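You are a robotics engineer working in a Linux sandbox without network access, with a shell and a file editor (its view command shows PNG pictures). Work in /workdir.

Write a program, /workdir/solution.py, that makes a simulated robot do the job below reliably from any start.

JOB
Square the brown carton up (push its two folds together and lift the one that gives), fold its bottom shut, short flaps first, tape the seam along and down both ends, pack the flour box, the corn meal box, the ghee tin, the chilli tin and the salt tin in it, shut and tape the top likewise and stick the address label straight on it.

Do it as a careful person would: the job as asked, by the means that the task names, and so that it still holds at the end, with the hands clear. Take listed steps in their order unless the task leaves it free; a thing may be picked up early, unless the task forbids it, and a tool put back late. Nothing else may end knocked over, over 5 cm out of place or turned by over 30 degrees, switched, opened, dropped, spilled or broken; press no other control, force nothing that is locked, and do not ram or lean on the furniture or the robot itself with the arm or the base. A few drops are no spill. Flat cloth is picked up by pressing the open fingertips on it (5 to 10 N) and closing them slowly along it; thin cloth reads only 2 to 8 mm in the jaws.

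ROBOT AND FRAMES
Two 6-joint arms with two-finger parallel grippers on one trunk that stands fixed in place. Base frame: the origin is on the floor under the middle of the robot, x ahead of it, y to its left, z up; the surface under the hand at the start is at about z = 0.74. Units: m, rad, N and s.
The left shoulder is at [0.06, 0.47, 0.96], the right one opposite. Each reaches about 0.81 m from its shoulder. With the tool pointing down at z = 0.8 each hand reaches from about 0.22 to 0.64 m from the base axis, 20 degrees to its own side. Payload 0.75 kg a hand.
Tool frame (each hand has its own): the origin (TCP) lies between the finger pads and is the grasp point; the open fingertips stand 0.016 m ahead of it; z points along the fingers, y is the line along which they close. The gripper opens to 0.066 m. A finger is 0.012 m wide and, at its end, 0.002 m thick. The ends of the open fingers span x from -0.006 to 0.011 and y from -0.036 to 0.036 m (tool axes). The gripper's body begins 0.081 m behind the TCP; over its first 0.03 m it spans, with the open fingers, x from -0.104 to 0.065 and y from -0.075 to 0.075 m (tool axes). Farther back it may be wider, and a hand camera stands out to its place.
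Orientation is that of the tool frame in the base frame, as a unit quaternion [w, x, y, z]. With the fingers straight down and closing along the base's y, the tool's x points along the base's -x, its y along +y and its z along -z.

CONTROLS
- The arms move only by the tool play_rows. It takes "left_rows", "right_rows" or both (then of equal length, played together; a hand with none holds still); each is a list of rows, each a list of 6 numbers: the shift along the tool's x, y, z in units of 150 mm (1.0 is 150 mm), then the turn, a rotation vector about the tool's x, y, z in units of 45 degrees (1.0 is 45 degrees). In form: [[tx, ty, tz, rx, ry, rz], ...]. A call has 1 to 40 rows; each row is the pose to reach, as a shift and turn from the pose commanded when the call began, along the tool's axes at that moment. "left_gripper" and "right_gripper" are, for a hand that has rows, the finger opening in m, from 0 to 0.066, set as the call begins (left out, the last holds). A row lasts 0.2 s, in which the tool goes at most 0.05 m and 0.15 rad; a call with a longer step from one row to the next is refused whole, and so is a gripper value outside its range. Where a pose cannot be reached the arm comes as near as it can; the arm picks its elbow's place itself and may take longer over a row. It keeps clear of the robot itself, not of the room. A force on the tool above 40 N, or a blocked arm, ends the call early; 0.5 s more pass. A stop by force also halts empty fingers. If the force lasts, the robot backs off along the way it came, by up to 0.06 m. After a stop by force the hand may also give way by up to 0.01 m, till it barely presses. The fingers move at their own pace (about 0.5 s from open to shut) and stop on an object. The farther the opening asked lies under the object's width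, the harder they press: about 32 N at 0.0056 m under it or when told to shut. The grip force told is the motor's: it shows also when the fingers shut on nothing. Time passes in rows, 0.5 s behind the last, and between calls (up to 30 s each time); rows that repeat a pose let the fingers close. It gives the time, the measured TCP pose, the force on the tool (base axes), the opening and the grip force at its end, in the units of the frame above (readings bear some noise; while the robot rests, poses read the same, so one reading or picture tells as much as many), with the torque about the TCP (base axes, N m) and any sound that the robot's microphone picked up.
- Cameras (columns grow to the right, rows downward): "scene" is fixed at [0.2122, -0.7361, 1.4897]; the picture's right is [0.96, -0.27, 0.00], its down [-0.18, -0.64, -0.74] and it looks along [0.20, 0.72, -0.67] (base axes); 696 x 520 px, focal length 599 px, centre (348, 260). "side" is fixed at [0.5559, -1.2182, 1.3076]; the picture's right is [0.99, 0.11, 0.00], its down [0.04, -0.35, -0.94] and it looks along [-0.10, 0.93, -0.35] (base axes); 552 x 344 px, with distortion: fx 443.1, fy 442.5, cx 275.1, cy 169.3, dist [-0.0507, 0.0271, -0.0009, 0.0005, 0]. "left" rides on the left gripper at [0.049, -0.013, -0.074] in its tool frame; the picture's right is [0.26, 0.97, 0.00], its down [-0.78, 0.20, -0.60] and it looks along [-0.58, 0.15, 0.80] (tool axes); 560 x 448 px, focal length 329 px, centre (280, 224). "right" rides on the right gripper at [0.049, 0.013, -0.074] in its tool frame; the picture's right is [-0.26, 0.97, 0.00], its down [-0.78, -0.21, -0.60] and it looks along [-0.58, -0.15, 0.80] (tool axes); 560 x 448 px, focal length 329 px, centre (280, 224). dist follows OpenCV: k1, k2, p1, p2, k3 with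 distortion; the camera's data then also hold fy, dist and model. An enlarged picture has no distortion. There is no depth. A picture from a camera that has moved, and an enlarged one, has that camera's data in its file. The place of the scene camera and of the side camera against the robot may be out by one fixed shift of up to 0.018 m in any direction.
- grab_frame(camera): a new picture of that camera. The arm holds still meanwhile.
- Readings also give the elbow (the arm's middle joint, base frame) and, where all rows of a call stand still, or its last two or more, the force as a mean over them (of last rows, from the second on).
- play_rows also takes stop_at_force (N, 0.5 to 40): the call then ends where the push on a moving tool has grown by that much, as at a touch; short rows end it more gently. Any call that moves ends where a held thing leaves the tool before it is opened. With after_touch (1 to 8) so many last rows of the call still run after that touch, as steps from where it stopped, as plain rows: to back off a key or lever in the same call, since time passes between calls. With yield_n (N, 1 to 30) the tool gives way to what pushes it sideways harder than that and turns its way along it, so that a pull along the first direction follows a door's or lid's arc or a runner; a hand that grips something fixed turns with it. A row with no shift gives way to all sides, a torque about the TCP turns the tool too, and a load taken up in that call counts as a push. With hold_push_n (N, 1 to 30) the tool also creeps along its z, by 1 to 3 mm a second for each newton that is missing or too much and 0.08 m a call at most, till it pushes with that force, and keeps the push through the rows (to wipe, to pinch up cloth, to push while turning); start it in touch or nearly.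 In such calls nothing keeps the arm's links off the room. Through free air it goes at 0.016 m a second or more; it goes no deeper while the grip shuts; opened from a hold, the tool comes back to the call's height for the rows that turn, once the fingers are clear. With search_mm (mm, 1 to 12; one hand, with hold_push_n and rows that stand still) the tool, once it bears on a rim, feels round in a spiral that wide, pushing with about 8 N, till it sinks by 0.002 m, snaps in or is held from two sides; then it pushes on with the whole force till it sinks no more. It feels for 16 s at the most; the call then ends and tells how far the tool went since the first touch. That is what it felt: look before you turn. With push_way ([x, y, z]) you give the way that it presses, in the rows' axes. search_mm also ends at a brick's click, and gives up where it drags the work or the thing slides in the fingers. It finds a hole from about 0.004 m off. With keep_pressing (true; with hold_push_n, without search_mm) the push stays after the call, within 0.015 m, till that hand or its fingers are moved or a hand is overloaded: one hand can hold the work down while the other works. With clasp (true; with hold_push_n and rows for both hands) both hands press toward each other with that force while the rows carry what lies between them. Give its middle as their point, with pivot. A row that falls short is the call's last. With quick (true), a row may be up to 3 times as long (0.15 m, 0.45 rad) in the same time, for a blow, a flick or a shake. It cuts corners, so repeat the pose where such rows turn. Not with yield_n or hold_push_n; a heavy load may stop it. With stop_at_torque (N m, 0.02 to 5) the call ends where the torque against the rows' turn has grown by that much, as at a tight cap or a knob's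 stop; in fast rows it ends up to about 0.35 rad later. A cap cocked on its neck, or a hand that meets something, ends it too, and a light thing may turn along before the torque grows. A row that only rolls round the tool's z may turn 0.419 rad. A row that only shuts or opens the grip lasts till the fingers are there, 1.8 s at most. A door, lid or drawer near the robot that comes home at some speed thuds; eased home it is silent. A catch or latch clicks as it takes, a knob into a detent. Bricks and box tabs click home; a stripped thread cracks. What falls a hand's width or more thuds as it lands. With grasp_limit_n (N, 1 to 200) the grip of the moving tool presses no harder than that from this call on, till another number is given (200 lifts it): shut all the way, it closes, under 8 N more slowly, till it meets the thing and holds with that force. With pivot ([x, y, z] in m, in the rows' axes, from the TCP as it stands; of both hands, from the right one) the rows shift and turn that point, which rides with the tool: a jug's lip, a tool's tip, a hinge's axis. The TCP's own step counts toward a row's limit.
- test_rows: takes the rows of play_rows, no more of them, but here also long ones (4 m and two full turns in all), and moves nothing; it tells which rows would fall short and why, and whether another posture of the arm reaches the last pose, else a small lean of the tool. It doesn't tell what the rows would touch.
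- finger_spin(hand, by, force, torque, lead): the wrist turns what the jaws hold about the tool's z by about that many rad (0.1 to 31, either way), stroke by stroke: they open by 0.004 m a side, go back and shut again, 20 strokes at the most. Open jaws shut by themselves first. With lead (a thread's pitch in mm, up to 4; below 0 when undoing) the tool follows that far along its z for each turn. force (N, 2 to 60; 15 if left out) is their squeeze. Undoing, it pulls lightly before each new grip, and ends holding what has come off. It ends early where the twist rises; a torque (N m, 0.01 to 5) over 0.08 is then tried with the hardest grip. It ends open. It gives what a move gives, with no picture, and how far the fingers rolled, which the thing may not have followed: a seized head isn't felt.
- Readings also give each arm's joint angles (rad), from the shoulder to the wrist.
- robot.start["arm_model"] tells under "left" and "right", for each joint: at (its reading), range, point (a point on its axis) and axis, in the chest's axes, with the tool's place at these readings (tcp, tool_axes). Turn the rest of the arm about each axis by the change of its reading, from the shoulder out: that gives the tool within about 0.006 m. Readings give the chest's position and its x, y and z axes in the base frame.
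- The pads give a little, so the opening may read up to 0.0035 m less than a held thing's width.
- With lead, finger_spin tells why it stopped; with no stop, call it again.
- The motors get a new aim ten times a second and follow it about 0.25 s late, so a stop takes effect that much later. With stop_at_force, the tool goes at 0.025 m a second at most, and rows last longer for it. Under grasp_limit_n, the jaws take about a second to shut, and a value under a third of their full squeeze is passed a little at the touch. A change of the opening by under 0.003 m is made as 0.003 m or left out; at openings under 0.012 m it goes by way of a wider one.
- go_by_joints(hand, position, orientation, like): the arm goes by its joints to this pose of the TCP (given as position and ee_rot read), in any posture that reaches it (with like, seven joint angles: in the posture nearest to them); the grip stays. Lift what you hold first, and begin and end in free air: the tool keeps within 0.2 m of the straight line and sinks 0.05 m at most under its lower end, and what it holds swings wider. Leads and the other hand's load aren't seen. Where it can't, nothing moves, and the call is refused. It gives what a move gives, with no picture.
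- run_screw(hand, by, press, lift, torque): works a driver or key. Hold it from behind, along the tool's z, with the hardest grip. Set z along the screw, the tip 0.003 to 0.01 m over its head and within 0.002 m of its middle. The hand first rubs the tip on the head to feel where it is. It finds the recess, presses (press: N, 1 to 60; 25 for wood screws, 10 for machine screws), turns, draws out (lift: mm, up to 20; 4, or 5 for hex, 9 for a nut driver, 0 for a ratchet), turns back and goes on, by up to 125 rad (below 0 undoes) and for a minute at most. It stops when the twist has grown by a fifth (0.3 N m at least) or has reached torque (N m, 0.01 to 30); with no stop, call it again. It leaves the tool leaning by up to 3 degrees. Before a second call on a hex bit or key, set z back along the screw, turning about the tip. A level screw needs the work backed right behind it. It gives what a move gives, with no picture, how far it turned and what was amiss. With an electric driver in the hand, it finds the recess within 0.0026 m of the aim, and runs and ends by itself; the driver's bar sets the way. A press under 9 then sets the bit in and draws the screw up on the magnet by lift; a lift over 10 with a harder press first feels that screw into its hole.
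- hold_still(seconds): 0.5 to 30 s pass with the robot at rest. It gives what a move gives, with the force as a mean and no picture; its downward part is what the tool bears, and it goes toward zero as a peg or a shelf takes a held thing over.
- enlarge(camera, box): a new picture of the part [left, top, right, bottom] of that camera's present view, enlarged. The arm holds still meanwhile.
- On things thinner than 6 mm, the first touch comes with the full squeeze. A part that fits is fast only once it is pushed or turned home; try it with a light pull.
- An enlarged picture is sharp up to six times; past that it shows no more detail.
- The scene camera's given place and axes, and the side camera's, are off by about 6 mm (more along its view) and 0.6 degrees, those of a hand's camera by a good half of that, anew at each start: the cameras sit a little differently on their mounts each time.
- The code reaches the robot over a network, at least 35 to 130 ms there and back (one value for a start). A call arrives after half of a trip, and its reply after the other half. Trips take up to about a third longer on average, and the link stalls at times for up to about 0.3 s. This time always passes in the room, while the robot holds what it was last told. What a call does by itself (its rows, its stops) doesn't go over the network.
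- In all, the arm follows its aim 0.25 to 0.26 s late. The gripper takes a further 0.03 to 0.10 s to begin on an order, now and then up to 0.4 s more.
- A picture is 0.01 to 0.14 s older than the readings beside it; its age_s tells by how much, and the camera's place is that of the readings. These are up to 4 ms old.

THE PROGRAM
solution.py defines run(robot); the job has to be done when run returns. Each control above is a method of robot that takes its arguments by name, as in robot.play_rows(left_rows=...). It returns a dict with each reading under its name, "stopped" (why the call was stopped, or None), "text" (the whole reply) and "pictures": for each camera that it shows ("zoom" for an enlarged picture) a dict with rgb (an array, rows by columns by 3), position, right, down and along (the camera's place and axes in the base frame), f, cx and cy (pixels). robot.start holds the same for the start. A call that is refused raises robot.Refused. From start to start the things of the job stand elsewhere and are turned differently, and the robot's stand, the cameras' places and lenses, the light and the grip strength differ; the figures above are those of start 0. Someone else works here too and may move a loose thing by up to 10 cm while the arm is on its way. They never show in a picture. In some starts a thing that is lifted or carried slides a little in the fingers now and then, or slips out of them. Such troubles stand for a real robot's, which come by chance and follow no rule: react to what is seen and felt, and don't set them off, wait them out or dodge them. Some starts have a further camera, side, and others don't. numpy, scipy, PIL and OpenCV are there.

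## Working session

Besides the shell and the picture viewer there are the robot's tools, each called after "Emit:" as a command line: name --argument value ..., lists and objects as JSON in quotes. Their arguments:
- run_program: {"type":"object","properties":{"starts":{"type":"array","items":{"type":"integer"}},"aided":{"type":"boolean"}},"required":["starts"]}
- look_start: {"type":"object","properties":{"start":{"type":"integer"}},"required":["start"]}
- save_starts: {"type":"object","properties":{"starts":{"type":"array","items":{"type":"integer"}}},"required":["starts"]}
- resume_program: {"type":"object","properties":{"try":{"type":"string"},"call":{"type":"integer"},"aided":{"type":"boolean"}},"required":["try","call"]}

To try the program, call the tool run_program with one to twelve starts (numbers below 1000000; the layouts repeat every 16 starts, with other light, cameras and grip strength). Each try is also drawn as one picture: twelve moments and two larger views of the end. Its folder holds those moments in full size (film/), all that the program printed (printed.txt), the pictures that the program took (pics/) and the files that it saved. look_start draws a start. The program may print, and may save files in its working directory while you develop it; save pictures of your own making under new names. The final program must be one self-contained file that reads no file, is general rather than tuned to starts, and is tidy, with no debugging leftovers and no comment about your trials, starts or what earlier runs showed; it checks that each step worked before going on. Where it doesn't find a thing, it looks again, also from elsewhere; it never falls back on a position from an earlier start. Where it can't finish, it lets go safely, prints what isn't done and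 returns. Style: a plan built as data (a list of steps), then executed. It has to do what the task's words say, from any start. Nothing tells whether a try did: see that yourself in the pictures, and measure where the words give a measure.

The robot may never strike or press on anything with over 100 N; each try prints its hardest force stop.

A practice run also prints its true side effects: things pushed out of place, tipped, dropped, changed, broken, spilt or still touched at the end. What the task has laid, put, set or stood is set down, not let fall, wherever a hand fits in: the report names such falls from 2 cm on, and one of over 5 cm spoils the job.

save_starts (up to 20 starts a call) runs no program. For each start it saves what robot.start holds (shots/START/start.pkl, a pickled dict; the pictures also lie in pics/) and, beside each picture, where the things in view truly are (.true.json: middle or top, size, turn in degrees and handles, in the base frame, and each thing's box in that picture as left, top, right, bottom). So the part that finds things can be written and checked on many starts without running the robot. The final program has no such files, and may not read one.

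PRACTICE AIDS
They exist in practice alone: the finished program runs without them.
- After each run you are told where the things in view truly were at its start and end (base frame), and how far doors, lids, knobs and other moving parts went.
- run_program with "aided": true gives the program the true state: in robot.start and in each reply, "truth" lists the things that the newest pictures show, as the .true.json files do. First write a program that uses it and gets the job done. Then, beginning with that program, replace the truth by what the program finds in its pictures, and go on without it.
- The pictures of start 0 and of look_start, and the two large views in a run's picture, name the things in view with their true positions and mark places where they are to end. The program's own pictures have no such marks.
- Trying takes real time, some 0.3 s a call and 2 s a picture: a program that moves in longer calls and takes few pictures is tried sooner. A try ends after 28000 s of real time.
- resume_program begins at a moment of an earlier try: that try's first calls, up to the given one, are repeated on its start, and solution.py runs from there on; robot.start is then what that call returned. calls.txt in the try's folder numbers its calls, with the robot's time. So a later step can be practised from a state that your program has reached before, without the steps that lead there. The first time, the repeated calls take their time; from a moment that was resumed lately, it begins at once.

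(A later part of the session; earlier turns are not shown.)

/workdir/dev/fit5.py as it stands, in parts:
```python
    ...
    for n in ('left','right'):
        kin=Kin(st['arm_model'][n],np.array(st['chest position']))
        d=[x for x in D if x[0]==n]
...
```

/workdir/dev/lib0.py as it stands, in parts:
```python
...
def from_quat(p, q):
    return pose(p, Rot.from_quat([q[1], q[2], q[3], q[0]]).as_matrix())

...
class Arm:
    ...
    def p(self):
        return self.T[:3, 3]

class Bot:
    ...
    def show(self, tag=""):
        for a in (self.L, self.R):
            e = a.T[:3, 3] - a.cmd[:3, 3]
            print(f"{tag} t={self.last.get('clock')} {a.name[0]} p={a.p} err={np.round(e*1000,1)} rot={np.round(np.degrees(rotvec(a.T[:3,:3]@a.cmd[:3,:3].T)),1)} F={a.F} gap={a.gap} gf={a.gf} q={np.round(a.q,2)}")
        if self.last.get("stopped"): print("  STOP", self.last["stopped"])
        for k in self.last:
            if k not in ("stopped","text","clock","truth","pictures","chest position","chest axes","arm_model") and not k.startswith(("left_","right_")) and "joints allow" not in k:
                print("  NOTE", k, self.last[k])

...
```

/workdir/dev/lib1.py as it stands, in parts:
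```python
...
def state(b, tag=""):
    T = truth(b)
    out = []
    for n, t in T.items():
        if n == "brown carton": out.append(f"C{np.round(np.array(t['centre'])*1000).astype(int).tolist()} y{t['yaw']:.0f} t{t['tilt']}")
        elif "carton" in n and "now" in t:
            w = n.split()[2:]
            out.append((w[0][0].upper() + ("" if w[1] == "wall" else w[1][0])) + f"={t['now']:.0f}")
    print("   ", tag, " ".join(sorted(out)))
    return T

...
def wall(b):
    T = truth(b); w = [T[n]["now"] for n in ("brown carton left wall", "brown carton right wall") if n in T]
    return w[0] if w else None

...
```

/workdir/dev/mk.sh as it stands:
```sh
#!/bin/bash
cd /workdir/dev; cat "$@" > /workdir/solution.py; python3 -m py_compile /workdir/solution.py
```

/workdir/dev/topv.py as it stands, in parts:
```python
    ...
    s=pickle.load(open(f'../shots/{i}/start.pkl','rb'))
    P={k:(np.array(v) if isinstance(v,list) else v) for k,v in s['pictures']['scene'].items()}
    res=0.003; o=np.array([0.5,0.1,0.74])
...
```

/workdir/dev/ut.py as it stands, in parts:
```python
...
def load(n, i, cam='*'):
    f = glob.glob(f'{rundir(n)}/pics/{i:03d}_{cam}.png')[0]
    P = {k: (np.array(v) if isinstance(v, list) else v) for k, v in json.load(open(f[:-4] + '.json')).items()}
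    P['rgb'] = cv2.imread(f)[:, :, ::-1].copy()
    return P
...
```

```bash
cd /workdir/dev; cat > core.py <<'EOF'
import math

import cv2
import numpy as np
from scipy.spatial.transform import Rotation

rad, deg = math.radians, math.degrees
X, Y, UP = np.eye(3)
TABLE = 0.74
TIP = 0.016


class Trouble(Exception):
    """A step did not work and cannot be mended."""


# ---------------------------------------------------------------- geometry

def unit(v):
    v = np.asarray(v, float)
    return v / np.linalg.norm(v)


def heading(angle):
    return np.array([math.cos(angle), math.sin(angle), 0.0])


def wrap(angle, period=2 * math.pi):
    return (angle + period / 2) % period - period / 2


def rotm(axis, angle):
    x, y, z = unit(axis)
    K = np.array([[0, -z, y], [z, 0, -x], [-y, x, 0]])
    return np.eye(3) + math.sin(angle) * K + (1 - math.cos(angle)) * K @ K


def rotvec(R):
    return Rotation.from_matrix(R).as_rotvec()


def pose(p, R=None):
    T = np.eye(4)
    T[:3, 3] = p
    if R is not None:
        T[:3, :3] = R
    return T


def level(p, yaw):
    return pose(p, rotm(UP, yaw))


def inv(T):
    return pose(-T[:3, :3].T @ T[:3, 3], T[:3, :3].T)


def at(T, p):
    return np.asarray(p, float) @ T[:3, :3].T + T[:3, 3]


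def axes(z, y=None, x=None):
    """The rotation with this z axis whose y (or x) axis lies nearest to the one given."""
    z = unit(z)
    if y is not None:
        y = unit(np.asarray(y, float) - z * np.dot(y, z))
        return np.column_stack([np.cross(y, z), y, z])
    x = unit(np.asarray(x, float) - z * np.dot(x, z))
    return np.column_stack([x, np.cross(z, x), z])


def slant(degrees, toward):
    """The direction that leans so far from straight down toward a level one."""
    return -UP * math.cos(rad(degrees)) + np.asarray(toward) * math.sin(rad(degrees))


def tip(p, R):
    """The tool pose whose fingertips stand at p."""
    return pose(np.asarray(p, float) - TIP * R[:, 2], R)


def shifted(T, d):
    return pose(T[:3, 3] + np.asarray(d, float), T[:3, :3])


def backed(T, d):
    return shifted(T, -d * T[:3, 2])


def swung(T, point, axis, angle):
    R = rotm(axis, angle)
    return pose(point + R @ (T[:3, 3] - point), R @ T[:3, :3])


def blend(A, B, s):
    turn = Rotation.from_rotvec(s * rotvec(A[:3, :3].T @ B[:3, :3])).as_matrix()
    return pose(A[:3, 3] + s * (B[:3, 3] - A[:3, 3]), A[:3, :3] @ turn)


def apart(A, B):
    return np.linalg.norm(A[:3, 3] - B[:3, 3]), np.linalg.norm(rotvec(A[:3, :3].T @ B[:3, :3]))


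# ---------------------------------------------------------------- the arms

JOINTS = [0, 1, 3, 4, 5, 6]
STIFFNESS = np.array([65.0, 300, 300, 30, 80, 13])


class Arm:
    """One arm: its kinematics, its readings, where it is meant to be (aim) and what it was told (cmd)."""

    def __init__(self, name, start):
        model, chest = start["arm_model"][name], np.array(start["chest position"])
        self.name = name
        self.side = 1 if name == "left" else -1
        self.zero = np.array(model["at"])[JOINTS]
        self.limits = np.array(model["range"])[JOINTS]
        self.points = np.array(model["point"])[JOINTS] + chest
        self.axes = np.array([unit(model["axis"][i]) for i in JOINTS])
        R = np.array(model["tool_axes"]).T
        self.home = pose(np.array(model["tcp"]) + chest, axes(R[:, 2], y=R[:, 1]))
        self.read(start)
        self.rebase(self.T)

    def read(self, reply):
        n = self.name
        w, x, y, z = reply[n + "_ee_rot"]
        self.T = pose(reply[n + "_position"], Rotation.from_quat([x, y, z, w]).as_matrix())
        self.q = np.array(reply[n + "_joint angles"])[JOINTS]
        self.force = np.array(reply[n + "_contact_force"])
        self.gap = reply[n + "_finger_gap"]

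    def rebase(self, T):
        self.aim, self.cmd = T.copy(), T.copy()
        self.q_aim = self.ik(T, self.q)[0]
        self.slack, self.push = np.zeros(6), np.zeros(3)

    @property
    def tips(self):
        return at(self.T, [0, 0, TIP])

    @property
    def lag(self):
        """How far the fingertips are short of their aim."""
        return at(self.aim, [0, 0, TIP]) - self.tips

    def fk(self, q):
        R, t = np.eye(3), np.zeros(3)
        points, lines = np.empty((6, 3)), np.empty((6, 3))
        for i in range(6):
            points[i], lines[i] = R @ self.points[i] + t, R @ self.axes[i]
            R = R @ rotm(self.axes[i], q[i] - self.zero[i])
            t = points[i] - R @ self.points[i]
        return pose(t, R) @ self.home, points, lines

    def ik(self, T, q, rounds=40):
        q = np.array(q, float)
        for _ in range(rounds):
            F, points, lines = self.fk(q)
            e = np.r_[T[:3, 3] - F[:3, 3], 0.2 * rotvec(T[:3, :3] @ F[:3, :3].T)]
            if np.linalg.norm(e) < 1e-4:
                break
            J = np.vstack([np.cross(lines, F[:3, 3] - points).T, 0.2 * lines.T])
            d = J.T @ np.linalg.solve(J @ J.T + 1e-4 * np.eye(6), e)
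            q = np.clip(q + d * min(1, 0.4 / np.abs(d).max()), self.limits[:, 0], self.limits[:, 1])
        return q, np.linalg.norm(e)

    def advance(self, T, push):
        """Aim at T with this push at the fingertips; returns the pose to command, which leads by the joints' give."""
        q, _ = self.ik(T, self.q_aim)
        F, points, lines = self.fk(q)
        lever = np.cross(lines[1], points[4] - points[1])[2]
        low = np.array([-0.003, min(0.068 * lever, -0.008), -0.016, -0.003, -0.004, -0.004])
        high = np.array([0.003, 0.010 * lever, 0.0, 0.003, 0.004, 0.004])
        self.slack = np.clip(self.slack + 3 * (q - self.q_aim), low, high)
        G = self.fk(q + self.slack + np.cross(lines, at(F, [0, 0, TIP]) - points) @ push / STIFFNESS)[0]
        self.aim, self.q_aim, self.push = T, q, push
        return pose(T[:3, 3] + G[:3, 3] - F[:3, 3], G[:3, :3] @ F[:3, :3].T @ T[:3, :3])


class Bot:
    """Moves both arms through absolute poses."""

    def __init__(self, robot):
        self.robot = robot
        self.last = robot.start
        self.L, self.R = Arm("left", robot.start), Arm("right", robot.start)
        self.arms = (self.L, self.R)

    def took(self, reply):
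        self.last = reply
        for arm in self.arms:
            arm.read(reply)
        return reply

    def swing(self, arm, T, like=None):
        """Go to T by the joints, in the posture nearest to the one given."""
        q = [float(v) for v in (arm.q if like is None else like)]
        x, y, z, w = (float(v) for v in Rotation.from_matrix(T[:3, :3]).as_quat())
        self.took(self.robot.go_by_joints(hand=arm.name, position=T[:3, 3].tolist(), orientation=[w, x, y, z],
                                          like=q[:2] + [0.0] + q[2:]))
        arm.rebase(arm.T if self.last["stopped"] else T)

    def move(self, ways, grips=None, pushes=None, step=0.03, turn=0.11, rest=0, **options):
        """Take each arm in ways through its poses, together. Returns why it was stopped, or None."""
        grips, pushes = grips or {}, pushes or {}
        ways = {arm: [w] if isinstance(w, np.ndarray) else list(w) for arm, w in ways.items()}
        for arm in list(grips) + list(pushes):
            ways.setdefault(arm, [arm.aim])
        legs = max(len(w) for w in ways.values())
        ways = {arm: [arm.aim] + w + [w[-1]] * (legs - len(w)) for arm, w in ways.items()}
        aims = {arm: [] for arm in ways}
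        for i in range(legs):
            spans = [apart(w[i], w[i + 1]) for w in ways.values()]
            n = max(1, *(math.ceil(max(d / step, a / turn)) for d, a in spans))
            for arm, w in ways.items():
                aims[arm] += [blend(w[i], w[i + 1], (j + 1) / n) for j in range(n)]
        cmds = {}
        for arm, poses in aims.items():
            first, last = arm.push, np.asarray(pushes.get(arm, np.zeros(3)), float)
            cmds[arm] = [arm.cmd] + [arm.advance(T, first + (last - first) * (j + 1) / len(poses)) for j, T in enumerate(poses)]
        rows = {arm: [] for arm in ways}
        for i in range(len(next(iter(aims.values())))):
            spans = [apart(c[i], c[i + 1]) for c in cmds.values()]
            n = max(1, *(math.ceil(max(d / min(0.048, step + 0.008), a / 0.145)) for d, a in spans))
            for arm, c in cmds.items():
                rows[arm] += [blend(c[i], c[i + 1], (j + 1) / n) for j in range(n)]
        for arm in rows:
            rows[arm] += rows[arm][-1:] * rest
        for i in range(0, len(next(iter(rows.values()))), 40):
            call = dict(options)
            for arm, poses in rows.items():
                steps = [inv(arm.cmd) @ T for T in poses[i:i + 40]]
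                call[arm.name + "_rows"] = [np.r_[D[:3, 3] / 0.15, rotvec(D[:3, :3]) / (math.pi / 4)].tolist() for D in steps]
                arm.cmd = poses[i:i + 40][-1]
                if i == 0 and arm in grips:
                    call[arm.name + "_gripper"] = float(grips[arm])
            if self.took(self.robot.play_rows(**call))["stopped"]:
                for arm in rows:
                    arm.rebase(arm.T)
                break
        return self.last["stopped"]

EOF
cat > dbg.py <<'EOF'

# ---------------------------------------------------------------- development aids
import builtins, traceback, pickle, json, time
np.set_printoptions(precision=4, suppress=True, linewidth=200)
_logf = []
def print(*a, **k):
    if not _logf: _logf.append(open("log.txt", "w"))
    builtins.print(*a, file=_logf[0], flush=True)
def mm(v):
    return np.round(np.asarray(v) * 1000).astype(int).tolist()
def truth(b):
    return {t["name"]: t for t in b.last.get("truth", [])}
def state(b, tag=""):
    T = truth(b); out = []
    for n, t in T.items():
        if n == "brown carton": out.append(f"C{mm(t['centre'])} y{t['yaw']:.0f} t{t['tilt']}")
        elif "carton" in n and "now" in t:
            w = n.split()[2:]
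            if w[0] == "back" and w[1] == "wall": continue
            out.append((w[0][0].upper() + ("" if w[1] == "wall" else w[1][0])) + f"={t['now']:.0f}")
        elif "tape" in n and "gun" not in n: out.append(str(t))
    print("   ", tag, " ".join(sorted(out)))
    return T
def wall(b):
    T = truth(b); w = [T[n]["now"] for n in ("brown carton left wall", "brown carton right wall") if n in T]
    return w[0] if w else None
def brief(b, tag="", arms="LR"):
    s = tag
    for a in [getattr(b, c) for c in arms]:
        s += f" {a.name[0].upper()} tip={mm(a.tips)} lag={mm(a.lag)} F={np.round(a.force).astype(int).tolist()} g={a.gap*1000:.1f}"
    print(s.replace(", ", ","), b.last.get("stopped") or "")
    for k in b.last:
        if k not in ("stopped","text","clock","truth","pictures","chest position","chest axes","arm_model") and not k.startswith(("left_","right_")) and "joints allow" not in k and "times" not in k:
            print("  NOTE", k, b.last[k])
def ok(a, Ts, q=None):
    q = a.q if q is None else q
    bad = []
    for i, T in enumerate([Ts] if isinstance(Ts, np.ndarray) else Ts):
        q, e = a.ik(T, q)
        if e > 1e-3: bad.append((i, round(e, 3)))
    if bad: print("UNREACH", a.name, bad, np.round(q, 2))
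    return q
FIXED = {}
def dproj(P, p):
    d = np.asarray(p) - P["position"]
    return np.stack([P["cx"] + P["f"] * (d @ P["right"]) / (d @ P["along"]), P["cy"] + P["f"] * (d @ P["down"]) / (d @ P["along"])], -1)
def snap(b, cam, p=None, r=0.2):
    if p is None: return b.robot.grab_frame(camera=cam)["pictures"][cam]
    if cam not in FIXED:
        FIXED[cam] = b.robot.start.get("pictures", {}).get(cam) or b.robot.grab_frame(camera=cam)["pictures"][cam]
    P = FIXED[cam]
    u = dproj(P, p); k = P["f"] * r / ((np.asarray(p) - P["position"]) @ P["along"])
    H, W = P["rgb"].shape[:2]
    return b.robot.enlarge(camera=cam, box=[int(v) for v in (max(0,u[0] - k * W / H), max(0,u[1] - k), min(W,u[0] + k * W / H), min(H,u[1] + k))])["pictures"]["zoom"]
def both(b, p, r=0.2):
    snap(b, "scene", p, r); snap(b, "side", p, r)
def sync(b):
    for a in b.arms: b.swing(a, a.T.copy())
def tframe(b):
    c = truth(b)["brown carton"]; o = np.array(c["centre"]); o[2] = TABLE
    ex = heading(rad(c["yaw"]))
    return o, ex, np.cross(UP, ex)
def run(robot):
    if "arm_model" not in robot.start:
        robot.start["arm_model"] = ARM_MODEL
    b = Bot(robot)
    try:
        main(b)
    except Exception:
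        print(traceback.format_exc()); builtins.print("EXC", traceback.format_exc()[-300:])
EOF
python3 - <<'EOF'
import pickle
st=pickle.load(open('/workdir/shots/8/start.pkl','rb'))
open('/workdir/dev/dbg.py','a').write("ARM_MODEL = "+repr(st['arm_model'])+"\n")
print(st['arm_model']['right'])
EOF
cat > s1.py <<'EOF'

def open_up(b):
    o, ex, ey = tframe(b); L, R = b.L, b.R
    left = lambda d, z=0.002: tip(o + (-0.110 + d) * ex + z * UP, axes(slant(14, ex), x=-ex))
    right = lambda d, z=0.002, t=24: tip(o + (0.260 - d) * ex + z * UP, axes(slant(t, -ex), x=ex))
    b.move({L: [left(-0.012, 0.09), left(-0.012, 0.04)], R: [right(-0.012, 0.09), right(-0.012, 0.04)]}, grips={L: 0.04, R: 0.04})
    b.move({L: left(-0.012), R: right(-0.012)}, step=0.015); brief(b, "down")
    b.move({L: left(0), R: right(0)}, pushes={L: 5 * ex, R: -5 * ex - 2 * UP}, step=0.008); brief(b, "5N")
    z = 0.012
    for f in (9, 11, 13, 15, 18):
        d = (o + 0.26 * ex - R.tips) @ ex
        z += np.clip(0.024 - (R.tips[2] - TABLE), 0, 0.012)
        b.move({L: left(0), R: right(d, z)}, pushes={L: f * ex, R: -f * ex}, step=0.008)
        print(f, "th", wall(b), "t", truth(b)["brown carton"]["tilt"], "tips", mm(L.tips - o), mm(R.tips - o), "D", mm(np.linalg.norm(L.tips - R.tips)), b.last["stopped"])
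        if wall(b) > 6: break
    else:
        return False
    for th, f in ((25, 10), (35, 7), (45, 5), (58, 3), (70, 3)):
        a = rad(th)
        b.move({L: left(0), R: right(0.15 * (1 - math.cos(a)) + 0.004, 0.15 * math.sin(a) - 0.002, np.interp(th, [25, 70], [24, 35]))}, pushes={L: f * ex, R: -f * ex}, step=0.008)
        print(th, "th", wall(b), "t", truth(b)["brown carton"]["tilt"], "tips", mm(L.tips - o), mm(R.tips - o), "D", mm(np.linalg.norm(L.tips - R.tips)), b.last["stopped"])
    return True
EOF
cat > e9.py <<'EOF'
def main(b):
    sync(b)
    o, ex, ey = tframe(b)
    open_up(b); state(b)
    both(b, o + 0.12 * ex + 0.05 * UP, 0.22)
EOF
./mk.sh core.py dbg.py s1.py e9.py
```

```text
{'at': [1.16867, 0.96377, 0.0, 0.3927, 0.00157, 1.80415, 1.16501], 'range': [[-3.05433, 3.05433], [-1.81514, 1.22173], [0.0, 0.0], [0.03491, 3.10669], [-3.05433, 3.05433], [-1.8326, 2.19911], [-3.05433, 3.05433]], 'point': [[0.06, -0.47, -0.0481], [0.06, -0.47, 0.0], [0.06, -0.47, 0.0], [0.1697, -0.212, 0.1222], [0.2462, -0.0322, 0.1647], [0.2845, 0.0578, 0.186], [0.2836, 0.056, 0.0813]], 'axis': [[0.0, 0.0, 1.0], [-0.9202, 0.3914, 0.0], [0.0, 0.0, 0.0], [-0.9202, 0.3914, 0.0], [0.3825, 0.8992, 0.2126], [-0.9203, 0.3911, 0.0015], [-0.0088, -0.0169, -0.9998]], 'slides': [False, False, False, False, False, False, False], 'tcp': [0.2828, 0.0544, -0.0137], 'tool_axes': [[-1.0, -0.003, 0.0081], [-0.0032, 0.9999, -0.0169], [-0.008, -0.0169, -0.9998]]}
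```

Emit:
run_program --starts '[8]' --aided true

```text
start 8: the program ran to its end; ended at 18 s after 14 calls; force stops 0; side effects: kit carton right is still touched; kit carton back is still touched; kit carton left is still touched; picture: runs/023_start8/film.png
truly, at the start (base frame, m): brown carton middle [0.438, 0.176, 0.742], turned -90.0 degrees; flour box middle [0.456, 0.448, 0.761], turned -35.0 degrees; brown carton inside top [0.394, 0.176, 0.818], turned -90.0 degrees; corn meal box middle [0.575, 0.519, 0.761], turned 24.0 degrees; ghee tin middle [0.298, 0.356, 0.761], turned -72.0 degrees; chilli tin middle [0.446, 0.635, 0.758], turned -171.0 degrees; salt tin middle [0.28, 0.47, 0.758], turned 159.0 degrees; address label middle [0.438, -0.37, 0.815], turned -64.0 degrees; brown carton back bottom flap middle [0.35, 0.026, 0.751], turned to 0.0 degrees (shut 90.0, open 0.0); brown carton right bottom flap middle [0.354, -0.004, 0.744], turned to -0.0 degrees (shut 90.0, open 0.0); brown carton front bottom flap middle [0.349, 0.176, 0.742], turned to 0.0 degrees (shut 90.0, open 0.0); brown carton back wall middle [0.439, 0.026, 0.751], turned to 178.0 degrees (shut 90.0, open 0.0); brown carton left bottom flap middle [0.353, 0.206, 0.748], turned to 0.0 degrees (shut 90.0, open 0.0); brown carton right wall middle [0.439, -0.004, 0.744], turned to 2.0 degrees (shut 90.0, open 0.0); brown carton left wall middle [0.438, 0.206, 0.748], turned to 2.0 degrees (shut 90.0, open 0.0); brown carton back top flap middle [0.527, 0.026, 0.751], turned to 0.0 degrees (shut 90.0, open 0.0)
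truly, at the end (base frame, m): brown carton middle [0.447, 0.179, 0.743], turned -91.0 degrees; flour box middle [0.456, 0.448, 0.761], turned -35.0 degrees; brown carton inside top [0.402, 0.181, 0.82], turned -91.0 degrees; corn meal box middle [0.575, 0.519, 0.761], turned 24.0 degrees; ghee tin middle [0.298, 0.356, 0.761], turned -72.0 degrees; chilli tin middle [0.446, 0.635, 0.758], turned -171.0 degrees; salt tin middle [0.28, 0.47, 0.758], turned 159.0 degrees; address label middle [0.438, -0.37, 0.815], turned -64.0 degrees; brown carton left wall middle [0.448, 0.248, 0.809], turned to 58.8 degrees (shut 90.0, open 0.0); brown carton right wall middle [0.444, 0.035, 0.809], turned to 58.8 degrees (shut 90.0, open 0.0); brown carton left bottom flap middle [0.363, 0.25, 0.81], turned to 0.0 degrees (shut 90.0, open 0.0); brown carton right top flap middle [0.529, 0.033, 0.809], turned to -0.0 degrees (shut 90.0, open 0.0); brown carton left top flap middle [0.533, 0.246, 0.809], turned to 0.0 degrees (shut 90.0, open 0.0); brown carton back wall middle [0.445, 0.103, 0.876], turned to 121.2 degrees (shut 90.0, open 0.0); brown carton right bottom flap middle [0.359, 0.037, 0.81], turned to -0.0 degrees (shut 90.0, open 0.0); brown carton back top flap middle [0.534, 0.101, 0.875], turned to 0.0 degrees (shut 90.0, open 0.0)
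truly, parts that move: brown carton back bottom flap turns from 90 (shut) to 0 (open) degrees: 0 at the start, 0 to 0 on the way, 0 at the end; brown carton right bottom flap turns from 90 (shut) to 0 (open) degrees: -0 at the start, -0 to -0 on the way, -0 at the end; brown carton front bottom flap turns from 90 (shut) to 0 (open) degrees: 0 at the start, 0 to 0 on the way, 0 at the end; brown carton back wall turns from 90 (shut) to 0 (open) degrees: 178 at the start, 120.9 to 178 on the way, 121.2 at the end; brown carton left bottom flap turns from 90 (shut) to 0 (open) degrees: 0 at the start, 0 to 0 on the way, 0 at the end; brown carton right wall turns from 90 (shut) to 0 (open) degrees: 2 at the start, 2 to 59.1 on the way, 58.8 at the end; brown carton left wall turns from 90 (shut) to 0 (open) degrees: 2 at the start, 2 to 59.1 on the way, 58.8 at the end; brown carton back top flap turns from 90 (shut) to 0 (open) degrees: 0 at the start, 0 to 0 on the way, 0 at the end
```

```bash
cd /workdir; dev/lg; python3 dev/mont.py l -s 0.7 'pics/*zoom.png'; cat $(ls -d runs/* | tail -1)/calls.txt | tail -3
```

```text
down L tip=[438,299,744] lag=[0,-1,-2] F=[-1,0,6] g=39.7 R tip=[438,-98,744] lag=[0,2,-2] F=[-8,-8,11] g=39.1 
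5N L tip=[439,283,745] lag=[-1,3,-3] F=[-9,8,7] g=40.0 R tip=[440,-85,744] lag=[-2,1,-2] F=[-12,-16,9] g=39.7 
9 th 4.0 t 2 tips [2, 106, 5] [0, -259, 23] D 366 None
11 th 8.9 t 0 tips [3, 105, 5] [-2, -259, 24] D 364 None
25 th 24.9 t 0 tips [4, 107, 5] [6, -246, 64] D 358 None
35 th 37.4 t 0 tips [4, 107, 5] [7, -230, 91] D 348 None
45 th 47.4 t 0 tips [4, 107, 5] [3, -213, 110] D 337 None
58 th 59.1 t 0 tips [4, 107, 5] [5, -189, 128] D 321 None
70 th 58.9 t 0 tips [7, 113, 5] [23, -183, 131] D 322 None
     Bt=0 C[446, 179, 743] y-91 t0 L=59 Lb=0 Lt=0 R=59 Rb=-0 Rt=-0
/workdir/runs/023_start8 2 (364, 974, 3)
12 18.3 s play_rows
13 18.3 s enlarge
14 18.4 s enlarge
```

View /tmp/m.png

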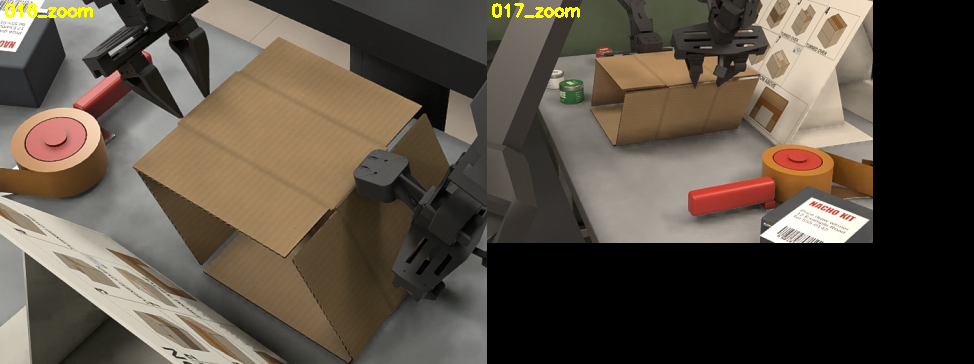

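```bash
cd /workdir/dev; cat > s1.py <<'EOF'

def rep(b, tag, o):
    L, R = b.L, b.R
    c = truth(b).get("brown carton")
    print(tag, "th", wall(b), "C", c and (mm(c["centre"]), c["yaw"], c["tilt"]), "tips", mm(L.tips - o), mm(R.tips - o), "lag", mm(L.lag), mm(R.lag), "F", round(np.linalg.norm(L.force)), round(np.linalg.norm(R.force)), b.last["stopped"] or "")

def open_up(b, tops=(115, 130, 140)):
    o, ex, ey = tframe(b); L, R = b.L, b.R
    w = 0.05
    left = lambda d, z=0.003, t=14: tip(o + (-0.110 + d) * ex + z * UP, axes(slant(t, ex), x=-ex))
    def right(p, t=25):
        return tip(p + w / 2 * (math.sin(rad(t)) * UP - math.cos(rad(t)) * ex), axes(slant(t, -ex), x=-ey))
    P = lambda d, z=0.003: o + (0.258 - d) * ex + z * UP
    b.move({L: [left(-0.012, 0.09), left(-0.012, 0.04)], R: [right(P(-0.012, 0.09)), right(P(-0.012, 0.04))]}, grips={L: 0.04, R: w})
    b.move({L: left(-0.012), R: right(P(-0.012))}, step=0.015); rep(b, "down", o)
    b.move({L: left(0), R: right(P(0))}, pushes={L: 5 * ex, R: -5 * ex - 2 * UP}, step=0.008); rep(b, "5N", o)
    z = 0.012
    low = lambda: at(R.T, [0, 0, TIP]) - w / 2 * (math.sin(rad(25)) * UP - math.cos(rad(25)) * ex)
    for f in (9, 11, 13, 15, 18):
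        d = (P(0) - low()) @ ex
        z += np.clip(0.026 - (low()[2] - TABLE), 0, 0.012)
        b.move({L: left(0), R: right(P(d, z))}, pushes={L: f * ex, R: -f * ex}, step=0.008); rep(b, f"f{f}", o)
        if wall(b) > 6: break
    else:
        return False
    def corner(th):
        a = rad(th); adv = 0.15 * (1 - math.cos(rad(min(th, 90))))
        d = math.cos(a) * ex + math.sin(a) * UP
        E = o + (0.105 + adv) * ex + 0.0036 * UP + 0.15 * d + 0.0036 * (math.sin(a) * ex + UP)
        t = np.interp(th, [30, 80, 100, 140], [25, 36, 36, 20])
        drop = np.interp(th, [20, 60], [0.012, w * math.sin(rad(t))])
        return adv, right(E - drop * (UP + ex / math.tan(max(a, rad(90 - t)))), t), d
    for ths, f in (([20], 10), ([35], 7), ([48, 60], 5), ([70, 80, 90], 4)):
        d = corner(ths[-1])[2]
        b.move({L: [left(corner(th)[0], t=np.interp(th, [30, 88], [14, 47])) for th in ths], R: [corner(th)[1] for th in ths]},
               pushes={L: f * ex, R: -f * ex - np.interp(ths[-1], [35, 90], [0, 6]) * UP}, step=0.008); rep(b, f"to{ths[-1]}", o)
    both(b, o + 0.12 * ex + 0.05 * UP, 0.22)
    b.move({L: [shifted(L.aim, -0.03 * ex + 0.04 * UP), shifted(L.aim, -0.12 * ex + 0.2 * UP)]}, pushes={R: -1.5 * ex - 6 * UP}); rep(b, "left off", o)
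    for top in tops:
        b.move({R: [corner(th)[1] for th in np.linspace(90, top, 6)]}, pushes={R: -6 * corner(top)[2] - 2 * UP}, step=0.008); rep(b, f"top{top}", o)
        if top == tops[-1]: both(b, o + 0.12 * ex + 0.05 * UP, 0.22)
        b.move({R: [corner(th)[1] for th in np.linspace(top, 90, 6)]}, pushes={R: -4 * UP}, step=0.008); rep(b, "back", o)
        b.move({R: shifted(R.aim, 0.025 * ex + 0.012 * UP)}, step=0.008); rep(b, "free", o)
        if top != tops[-1]: b.move({R: corner(90)[1]}, pushes={R: -6 * UP}, step=0.008)
    b.move({R: backed(R.aim, 0.08)}); rep(b, "off", o)
    b.took(b.robot.hold_still(seconds=10)); rep(b, "wait", o)
    return True
EOF
./mk.sh core.py dbg.py s1.py e9.py
```

```text
(no output)
```

Emit:
run_program --starts '[8]' --aided true

```text
start 8: the program ran to its end; ended at 13 s after 12 calls; force stops 0; side effects: kit carton is still touched; kit carton right is still touched; kit carton left is still touched; picture: runs/024_start8/film.png
truly, at the start (base frame, m): brown carton middle [0.438, 0.176, 0.742], turned -90.0 degrees; flour box middle [0.456, 0.448, 0.761], turned -35.0 degrees; brown carton inside top [0.394, 0.176, 0.818], turned -90.0 degrees; corn meal box middle [0.575, 0.519, 0.761], turned 24.0 degrees; ghee tin middle [0.298, 0.356, 0.761], turned -72.0 degrees; chilli tin middle [0.446, 0.635, 0.758], turned -171.0 degrees; salt tin middle [0.28, 0.47, 0.758], turned 159.0 degrees; address label middle [0.438, -0.37, 0.815], turned -64.0 degrees; brown carton back bottom flap middle [0.35, 0.026, 0.751], turned to 0.0 degrees (shut 90.0, open 0.0); brown carton right bottom flap middle [0.354, -0.004, 0.744], turned to -0.0 degrees (shut 90.0, open 0.0); brown carton front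 bottom flap middle [0.349, 0.176, 0.742], turned to 0.0 degrees (shut 90.0, open 0.0); brown carton back wall middle [0.439, 0.026, 0.751], turned to 178.0 degrees (shut 90.0, open 0.0); brown carton left bottom flap middle [0.353, 0.206, 0.748], turned to 0.0 degrees (shut 90.0, open 0.0); brown carton right wall middle [0.439, -0.004, 0.744], turned to 2.0 degrees (shut 90.0, open 0.0); brown carton left wall middle [0.438, 0.206, 0.748], turned to 2.0 degrees (shut 90.0, open 0.0); brown carton back top flap middle [0.527, 0.026, 0.751], turned to 0.0 degrees (shut 90.0, open 0.0)
truly, at the end (base frame, m): brown carton middle [0.445, 0.175, 0.752], turned -91.0 degrees; flour box middle [0.456, 0.448, 0.761], turned -35.0 degrees; brown carton inside top [0.401, 0.183, 0.828], turned -91.0 degrees; corn meal box middle [0.575, 0.519, 0.761], turned 24.0 degrees; ghee tin middle [0.298, 0.356, 0.761], turned -72.0 degrees; chilli tin middle [0.446, 0.635, 0.758], turned -171.0 degrees; salt tin middle [0.28, 0.47, 0.758], turned 159.0 degrees; address label middle [0.438, -0.37, 0.815], turned -64.0 degrees; brown carton right wall middle [0.443, -0.004, 0.771], turned to 2.0 degrees (shut 90.0, open 0.0); brown carton left wall middle [0.446, 0.206, 0.755], turned to 2.0 degrees (shut 90.0, open 0.0); brown carton back wall middle [0.443, 0.027, 0.775], turned to 178.0 degrees (shut 90.0, open 0.0); brown carton right bottom flap middle [0.358, -0.003, 0.771], turned to -0.0 degrees (shut 90.0, open 0.0); brown carton right top flap middle [0.528, -0.005, 0.771], turned to -0.0 degrees (shut 90.0, open 0.0); brown carton left bottom flap middle [0.361, 0.207, 0.755], turned to 0.0 degrees (shut 90.0, open 0.0); brown carton back bottom flap middle [0.355, 0.028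, 0.775], turned to 0.0 degrees (shut 90.0, open 0.0); brown carton left top flap middle [0.531, 0.204, 0.755], turned to 0.0 degrees (shut 90.0, open 0.0)
truly, parts that move: brown carton back bottom flap turns from 90 (shut) to 0 (open) degrees: 0 at the start, 0 to 0 on the way, 0 at the end; brown carton right bottom flap turns from 90 (shut) to 0 (open) degrees: -0 at the start, -0 to -0 on the way, -0 at the end; brown carton front bottom flap turns from 90 (shut) to 0 (open) degrees: 0 at the start, 0 to 0 on the way, 0 at the end; brown carton back wall turns from 90 (shut) to 0 (open) degrees: 178 at the start, 178 to 178 on the way, 178 at the end; brown carton left bottom flap turns from 90 (shut) to 0 (open) degrees: 0 at the start, 0 to 0 on the way, 0 at the end; brown carton right wall turns from 90 (shut) to 0 (open) degrees: 2 at the start, 2 to 2 on the way, 2 at the end; brown carton left wall turns from 90 (shut) to 0 (open) degrees: 2 at the start, 2 to 2 on the way, 2 at the end; brown carton back top flap turns from 90 (shut) to 0 (open) degrees: 0 at the start, 0 to 0 on the way, 0 at the end
```

```bash
cd /workdir; dev/lg; python3 dev/mont.py l -s 0.6 -c 3 'pics/*zoom.png'; cat $(ls -d runs/* | tail -1)/calls.txt | tail -3
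```

```text
down th 2.0 C ([438, 176, 742], -90.0, 0) tips [0, 122, 5] [0, -249, 13] lag [0, 0, -2] [0, 2, 1] F 4 4 
5N th 2.0 C ([442, 175, 742], -91.0, 0) tips [1, 107, 5] [-5, -232, 11] lag [-1, 3, -2] [5, -3, 2] F 14 21 
f9 th 2.0 C ([444, 176, 747], -91.0, 3) tips [2, 107, 5] [-5, -231, 31] lag [-2, 3, -2] [5, -2, 4] F 16 14 
f11 th 2.0 C ([445, 176, 749], -91.0, 4) tips [2, 107, 5] [-3, -230, 36] lag [-2, 3, -2] [3, -1, 5] F 21 17 
f13 th 2.0 C ([445, 176, 749], -91.0, 4) tips [3, 107, 5] [-3, -230, 37] lag [-3, 3, -2] [3, 0, 4] F 20 17 
f15 th 2.0 C ([445, 176, 749], -91.0, 4) tips [3, 107, 5] [-3, -229, 38] lag [-3, 3, -2] [3, -1, 3] F 20 21 
f18 th 2.0 C ([445, 175, 752], -91.0, 5) tips [3, 106, 5] [-3, -226, 39] lag [-3, 4, -2] [3, -2, 2] F 23 19 
     Bb=0 C[445, 175, 752] y-91 t5 L=2 Lb=0 Lt=0 R=2 Rb=-0 Rt=-0
/workdir/runs/024_start8 2 (312, 836, 3)
10 13.1 s play_rows
11 13.2 s enlarge
12 13.3 s enlarge
```

View /tmp/m.png

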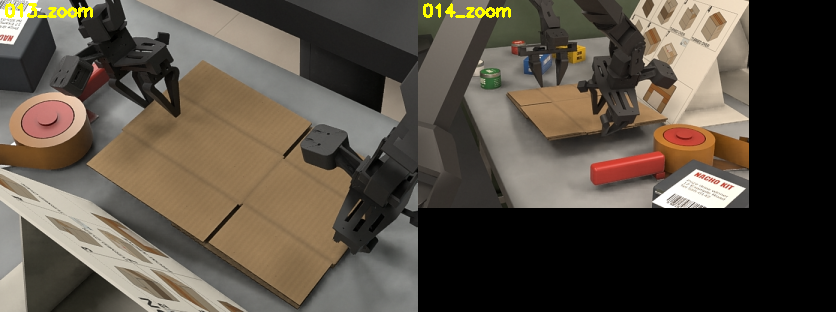

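```bash
cd /workdir/dev; cut -c1-200 ../runs/019*/log.txt; cat > s1.py <<'EOF'

def rep(b, tag, o):
    L, R = b.L, b.R
    c = truth(b).get("brown carton")
    print(tag, "th", wall(b), "C", c and (mm(c["centre"]), c["yaw"], c["tilt"]), "tips", mm(L.tips - o), mm(R.tips - o), "lag", mm(L.lag), mm(R.lag), "F", round(np.linalg.norm(L.force)), round(np.linalg.norm(R.force)), b.last["stopped"] or "")

def open_up(b):
    o, ex, ey = tframe(b); L, R = b.L, b.R
    left = lambda d, z=0.003, t=14: tip(o + (-0.110 + d) * ex + z * UP, axes(slant(t, ex), x=-ex))
    right = lambda d, z=0.003, t=24: tip(o + (0.260 - d) * ex + z * UP, axes(slant(t, -ex), x=ex))
    b.move({L: [left(-0.012, 0.09), left(-0.012, 0.04)], R: [right(-0.012, 0.09), right(-0.012, 0.04)]}, grips={L: 0.04, R: 0.04})
    b.move({L: left(-0.012), R: right(-0.012)}, step=0.015)
    b.move({L: left(0), R: right(0)}, pushes={L: 5 * ex, R: -5 * ex - 2 * UP}, step=0.008)
    z = 0.012
    for f in (9, 11, 13, 15, 18):
        d = (o + 0.26 * ex - R.tips) @ ex
        z += np.clip(0.024 - (R.tips[2] - TABLE), 0, 0.012)
        b.move({L: left(0), R: right(d, z)}, pushes={L: f * ex, R: -f * ex}, step=0.008); rep(b, f"f{f}", o)
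        if wall(b) > 6: break
    else:
        return False
    arc = lambda th: right(0.15 * (1 - math.cos(rad(th))) + 0.004, 0.15 * math.sin(rad(th)) - 0.004, np.interp(th, [25, 70], [24, 35]))
    for ths, f in (([25], 10), ([35, 45], 5), ([58, 70, 80], 3)):
        b.move({L: [left(0, t=np.interp(th, [30, 80], [14, 42])) for th in ths], R: [arc(th) for th in ths]}, pushes={L: f * ex, R: -f * ex}, step=0.01); rep(b, f"to{ths[-1]}", o)
    b.move({R: [arc(th) for th in (65, 50, 35, 25)] + [shifted(arc(25), 0.025 * ex), shifted(arc(25), 0.025 * ex + 0.1 * UP)], L: left(0, t=42)}, step=0.015); rep(b, "rest", o)
    return True

def square(b, tops=(115, 130, 140)):
    o, ex, ey = tframe(b); L, R = b.L, b.R
    th0 = wall(b); w = 0.05
    left = lambda d, z=0.003, t=42: tip(o + (-0.110 + d) * ex + z * UP, axes(slant(t, ex), x=-ex))
    def right(p, t=25):
        return tip(p + w / 2 * (math.sin(rad(t)) * UP - math.cos(rad(t)) * ex), axes(slant(t, -ex), x=-ey))
    def corner(th):
        a = rad(th); adv = 0.15 * (math.cos(rad(th0)) - math.cos(rad(min(th, 90))))
        d = math.cos(a) * ex + math.sin(a) * UP
        E = o + (0.105 + adv) * ex + 0.0036 * UP + 0.15 * d + 0.0036 * (math.sin(a) * ex + UP)
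        t = np.interp(th, [30, 80, 100, 140], [30, 36, 36, 20])
        drop = w * math.sin(rad(t)) * np.interp(th, [20, 60], [0.75, 1])
        return adv, right(E - drop * (UP + ex / math.tan(max(a, rad(90 - t)))), t), d
    T = corner(th0)[1]
    b.move({R: [shifted(T, 0.015 * ex + 0.06 * UP), shifted(T, 0.015 * ex)], L: left(0)}, grips={R: w}, step=0.02)
    b.move({R: T, L: left(0)}, pushes={L: 5 * ex, R: -5 * ex}, step=0.008); rep(b, "V", o)
    for ths, f in (([(th0 + 48) / 2, 48, 60], 5), ([70, 80, 90], 4)):
        b.move({L: [left(corner(th)[0], t=np.interp(th, [60, 88], [42, 48])) for th in ths], R: [corner(th)[1] for th in ths]},
               pushes={L: f * ex, R: -f * ex - np.interp(ths[-1], [35, 90], [0, 6]) * UP}, step=0.008); rep(b, f"to{ths[-1]}", o)
    both(b, o + 0.12 * ex + 0.05 * UP, 0.22)
    b.move({L: [shifted(L.aim, -0.03 * ex + 0.04 * UP), shifted(L.aim, -0.12 * ex + 0.2 * UP)]}, pushes={R: -1.5 * ex - 6 * UP}); rep(b, "left off", o)
    for top in tops:
        b.move({R: [corner(th)[1] for th in np.linspace(90, top, 6)]}, pushes={R: -6 * corner(top)[2] - 2 * UP}, step=0.008); rep(b, f"top{top}", o)
        if top == tops[-1]: both(b, o + 0.12 * ex + 0.05 * UP, 0.22)
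        b.move({R: [corner(th)[1] for th in np.linspace(top, 90, 6)]}, pushes={R: -4 * UP}, step=0.008); rep(b, "back", o)
        b.move({R: shifted(R.aim, 0.04 * ex + 0.012 * UP)}, step=0.008); rep(b, "free", o)
        if top != tops[-1]: b.move({R: corner(90)[1]}, pushes={R: -6 * UP}, step=0.008)
    b.move({R: backed(R.aim, 0.08)}); rep(b, "off", o)
    b.took(b.robot.hold_still(seconds=10)); rep(b, "wait", o)
    return True
EOF
sed -i 's/    open_up(b); state(b)/    open_up(b) and square(b); state(b)/' e9.py
./mk.sh core.py dbg.py s1.py e9.py
```

```text
w14 W5 z0.002 h0=4,0 h1=4,0 t0 |13,6 h0 t0 th2.0 |13,8 h5 t1 th2.0 |16,11 h6 t1 th2.0 |19,14 h7 t1 th2.0 |0,0 h8 t1 th2.0 STOP [439, 184] -93.0
w14 t8 z0.002 h0=4,9 h1=5,4 t0 |10,8 h9 t1 th2.0 |10,8 h14 t1 th2.0 |13,10 h14 t2 th2.0 |16,13 h15 t0 th5.8 |19,16 h15 t0 th6.1 [441, 186] -93.0
w14 w24 z0.002 h0=6,9 h1=5,4 t0 |9,7 h4 t0 th2.0 |9,6 h18 t2 th2.0 |12,9 h18 t0 th6.8 [442, 186] -95.0
w14 w24 z0.006 h0=4,13 h1=5,9 t0 |10,6 h9 t0 th2.0 |0,2 h24 t0 th2.0 |1,1 h42 t0 th2.0 OVER [440, 148] -97.0
w14 t35 z0.008 h0=5,15 h1=5,12 t0 |1,0 h16 t0 th2.0 |0,1 h25 t0 th2.0 |1,1 h38 t0 th2.0 OVER [401, 115] -88.0
w14 w40 z0.003 h0=6,18 h1=5,19 t0 |2,0 h18 t0 th2.0 |1,2 h26 t0 th2.0 OVER [377, 98] -81.0
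t38 W5 z0.002 h0=4,7 h1=4,4 t0 |9,10 h4 t0 th2.0 |9,10 h18 t2 th2.0 |12,14 h20 t0 th7.7 [379, 100] -82.0
w10 W5 z0.002 h0=4,9 h1=4,4 t0 |9,10 h5 t0 th2.0 |9,9 h18 t2 th2.0 |12,13 h18 t2 th2.0 |14,16 h19 t2 th2.0 |17,20 h20 t2 th2.1 [381, 106] -83.0
w17 W5 z0.002 h0=5,9 h1=6,4 t0 |12,10 h6 t0 th2.0 |12,9 h18 t2 th2.0 |14,13 h18 t2 th2.0 |17,16 h19 t2 th2.4 |19,20 h19 t0 th7.4 [382, 112] -84.0
```

Emit:
run_program --starts '[8]' --aided true

```text
start 8: the program ran to its end; ended at 78 s after 35 calls; force stops 0; side effects: none; picture: runs/025_start8/film.png
truly, at the start (base frame, m): brown carton middle [0.438, 0.176, 0.742], turned -90.0 degrees; flour box middle [0.456, 0.448, 0.761], turned -35.0 degrees; brown carton inside top [0.394, 0.176, 0.818], turned -90.0 degrees; corn meal box middle [0.575, 0.519, 0.761], turned 24.0 degrees; ghee tin middle [0.298, 0.356, 0.761], turned -72.0 degrees; chilli tin middle [0.446, 0.635, 0.758], turned -171.0 degrees; salt tin middle [0.28, 0.47, 0.758], turned 159.0 degrees; address label middle [0.438, -0.37, 0.815], turned -64.0 degrees; brown carton back bottom flap middle [0.35, 0.026, 0.751], turned to 0.0 degrees (shut 90.0, open 0.0); brown carton right bottom flap middle [0.354, -0.004, 0.744], turned to -0.0 degrees (shut 90.0, open 0.0); brown carton front bottom flap middle [0.349, 0.176, 0.742], turned to 0.0 degrees (shut 90.0, open 0.0); brown carton back wall middle [0.439, 0.026, 0.751], turned to 178.0 degrees (shut 90.0, open 0.0); brown carton left bottom flap middle [0.353, 0.206, 0.748], turned to 0.0 degrees (shut 90.0, open 0.0); brown carton right wall middle [0.439, -0.004, 0.744], turned to 2.0 degrees (shut 90.0, open 0.0); brown carton left wall middle [0.438, 0.206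, 0.748], turned to 2.0 degrees (shut 90.0, open 0.0); brown carton back top flap middle [0.527, 0.026, 0.751], turned to 0.0 degrees (shut 90.0, open 0.0)
truly, at the end (base frame, m): brown carton middle [0.461, 0.153, 0.742], turned -96.0 degrees; flour box middle [0.456, 0.448, 0.761], turned -35.0 degrees; brown carton inside top [0.417, 0.158, 0.818], turned -96.0 degrees; corn meal box middle [0.575, 0.519, 0.761], turned 24.0 degrees; ghee tin middle [0.298, 0.356, 0.761], turned -72.0 degrees; chilli tin middle [0.446, 0.635, 0.758], turned -171.0 degrees; salt tin middle [0.28, 0.47, 0.758], turned 159.0 degrees; address label middle [0.438, -0.37, 0.815], turned -64.0 degrees; brown carton left wall middle [0.465, 0.189, 0.775], turned to 23.1 degrees (shut 90.0, open 0.0); brown carton left bottom flap middle [0.381, 0.198, 0.775], turned to 0.0 degrees (shut 90.0, open 0.0); brown carton left top flap middle [0.55, 0.18, 0.775], turned to 0.0 degrees (shut 90.0, open 0.0); red tape gun middle [0.506, -0.183, 0.769], turned -1.0 degrees; brown carton back wall middle [0.447, 0.016, 0.805], turned to 156.9 degrees (shut 90.0, open 0.0); brown carton right wall middle [0.443, -0.021, 0.771], turned to 23.1 degrees (shut 90.0, open 0.0); brown carton front bottom flap middle [0.373, 0.162, 0.742], turned to 0.2 degrees (shut 90.0, open 0.0); brown carton back top flap middle [0.535, 0.006, 0.805], turned to 0.0 degrees (shut 90.0, open 0.0)
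truly, parts that move: brown carton back bottom flap turns from 90 (shut) to 0 (open) degrees: 0 at the start, 0 to 0 on the way, 0 at the end; brown carton right bottom flap turns from 90 (shut) to 0 (open) degrees: -0 at the start, -0 to -0 on the way, -0 at the end; brown carton front bottom flap turns from 90 (shut) to 0 (open) degrees: 0 at the start, 0 to 0.2 on the way, 0.2 at the end; brown carton back wall turns from 90 (shut) to 0 (open) degrees: 178 at the start, 97.3 to 178 on the way, 156.9 at the end; brown carton left bottom flap turns from 90 (shut) to 0 (open) degrees: 0 at the start, 0 to 0 on the way, 0 at the end; brown carton right wall turns from 90 (shut) to 0 (open) degrees: 2 at the start, 2 to 82.7 on the way, 23.1 at the end; brown carton left wall turns from 90 (shut) to 0 (open) degrees: 2 at the start, 2 to 82.7 on the way, 23.1 at the end; brown carton back top flap turns from 90 (shut) to 0 (open) degrees: 0 at the start, 0 to 0 on the way, 0 at the end
```

```bash
cd /workdir; dev/lg; python3 dev/mont.py l -s 0.6 -c 3 'pics/*zoom.png'; cat $(ls -d runs/* | tail -1)/calls.txt | tail -3
```

```text
f9 th 2.6 C ([440, 173, 746], -92.0, 2) tips [1, 105, 5] [-2, -261, 21] lag [-1, 5, -2] [2, -1, 3] F 15 12 
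f11 th 9.3 C ([441, 173, 742], -92.0, 0) tips [1, 104, 5] [-2, -259, 25] lag [-1, 6, -2] [2, -2, 2] F 19 14 
to25 th 23.8 C ([443, 175, 742], -91.0, 0) tips [2, 107, 5] [6, -248, 61] lag [-2, 3, -2] [-6, 6, -2] F 18 19 
to45 th 47.6 C ([443, 175, 743], -91.0, 1) tips [4, 109, 7] [6, -212, 110] lag [-4, 1, -4] [-6, 0, -8] F 9 8 
to80 th 82.7 C ([443, 177, 745], -91.0, 2) tips [8, 114, 9] [4, -132, 149] lag [-8, -4, -6] [-4, 0, -6] F 14 19 
rest th 23.4 C ([443, 173, 742], -92.0, 0) tips [5, 110, 9] [0, -270, 158] lag [-5, 0, -6] [0, 3, 1] F 13 7 
V th 27.5 C ([446, 171, 742], -93.0, 0) tips [7, 110, 10] [-11, -207, 62] lag [-3, 0, -7] [3, -4, -2] F 21 22 
to60 th 61.2 C ([448, 113, 742], -94.0, 0) tips [11, 53, 10] [-11, -206, 122] lag [-10, -6, -7] [4, -3, 1] F 20 14 
to90 th 77.8 C ([446, 62, 742], -94.0, 0) tips [30, 3, 11] [-14, -225, 137] lag [-31, -31, -8] [6, -1, 6] F 33 14 
left off th 46.9 C ([455, 121, 750], -96.0, 4) tips [4, 93, 203] [-13, -226, 138] lag [-1, -1, 0] [6, 1, 4] F 7 5 
top115 th 29.2 C ([461, 150, 742], -96.0, 0) tips [4, 93, 204] [-3, -187, 113] lag [-1, -1, -1] [-3, 15, 17] F 7 18 
back th 29.2 C ([461, 150, 742], -96.0, 0) tips [5, 93, 205] [-9, -228, 134] lag [-1, -1, -2] [1, 2, 8] F 6 17 
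free th 29.2 C ([461, 150, 742], -96.0, 0) tips [5, 93, 205] [-10, -267, 152] lag [-1, -1, -2] [1, 1, 2] F 5 16 
top130 th 29.2 C ([461, 150, 742], -96.0, 0) tips [5, 94, 206] [3, -161, 96] lag [-2, -1, -3] [-8, 17, 16] F 4 22 
back th 29.2 C ([461, 150, 742], -96.0, 0) tips [5, 94, 207] [-9, -229, 134] lag [-2, -1, -4] [1, 3, 9] F 5 18 
free th 29.2 C ([461, 150, 742], -96.0, 0) tips [5, 94, 208] [-9, -267, 152] lag [-2, -1, -5] [-1, 2, 2] F 5 17 
top140 th 25.4 C ([461, 153, 742], -96.0, 0) tips [5, 93, 208] [8, -147, 79] lag [-2, -1, -5] [-12, 20, 16] F 4 26 
back th 23.1 C ([461, 153, 742], -96.0, 0) tips [6, 93, 209] [-9, -230, 134] lag [-2, -1, -6] [1, 4, 8] F 3 18 
free th 23.1 C ([461, 153, 742], -96.0, 0) tips [6, 94, 209] [-8, -266, 153] lag [-2, -1, -6] [-1, 0, 1] F 4 16 
off th 23.1 C ([461, 153, 742], -96.0, 0) tips [6, 94, 209] [-11, -313, 219] lag [-2, -1, -6] [0, 1, 1] F 3 14 
wait th 23.1 C ([461, 153, 742], -96.0, 0) tips [6, 94, 210] [-13, -315, 219] lag [-3, -1, -7] [2, 2, 1] F 2 8 
     Bt=0 C[461, 153, 742] y-96 t0 Fb=0 L=23 Lb=0 Lt=0 R=23
/workdir/runs/025_start8 6 (624, 1254, 3)
33 77.4 s hold_still
34 77.5 s enlarge
35 77.6 s enlarge
```

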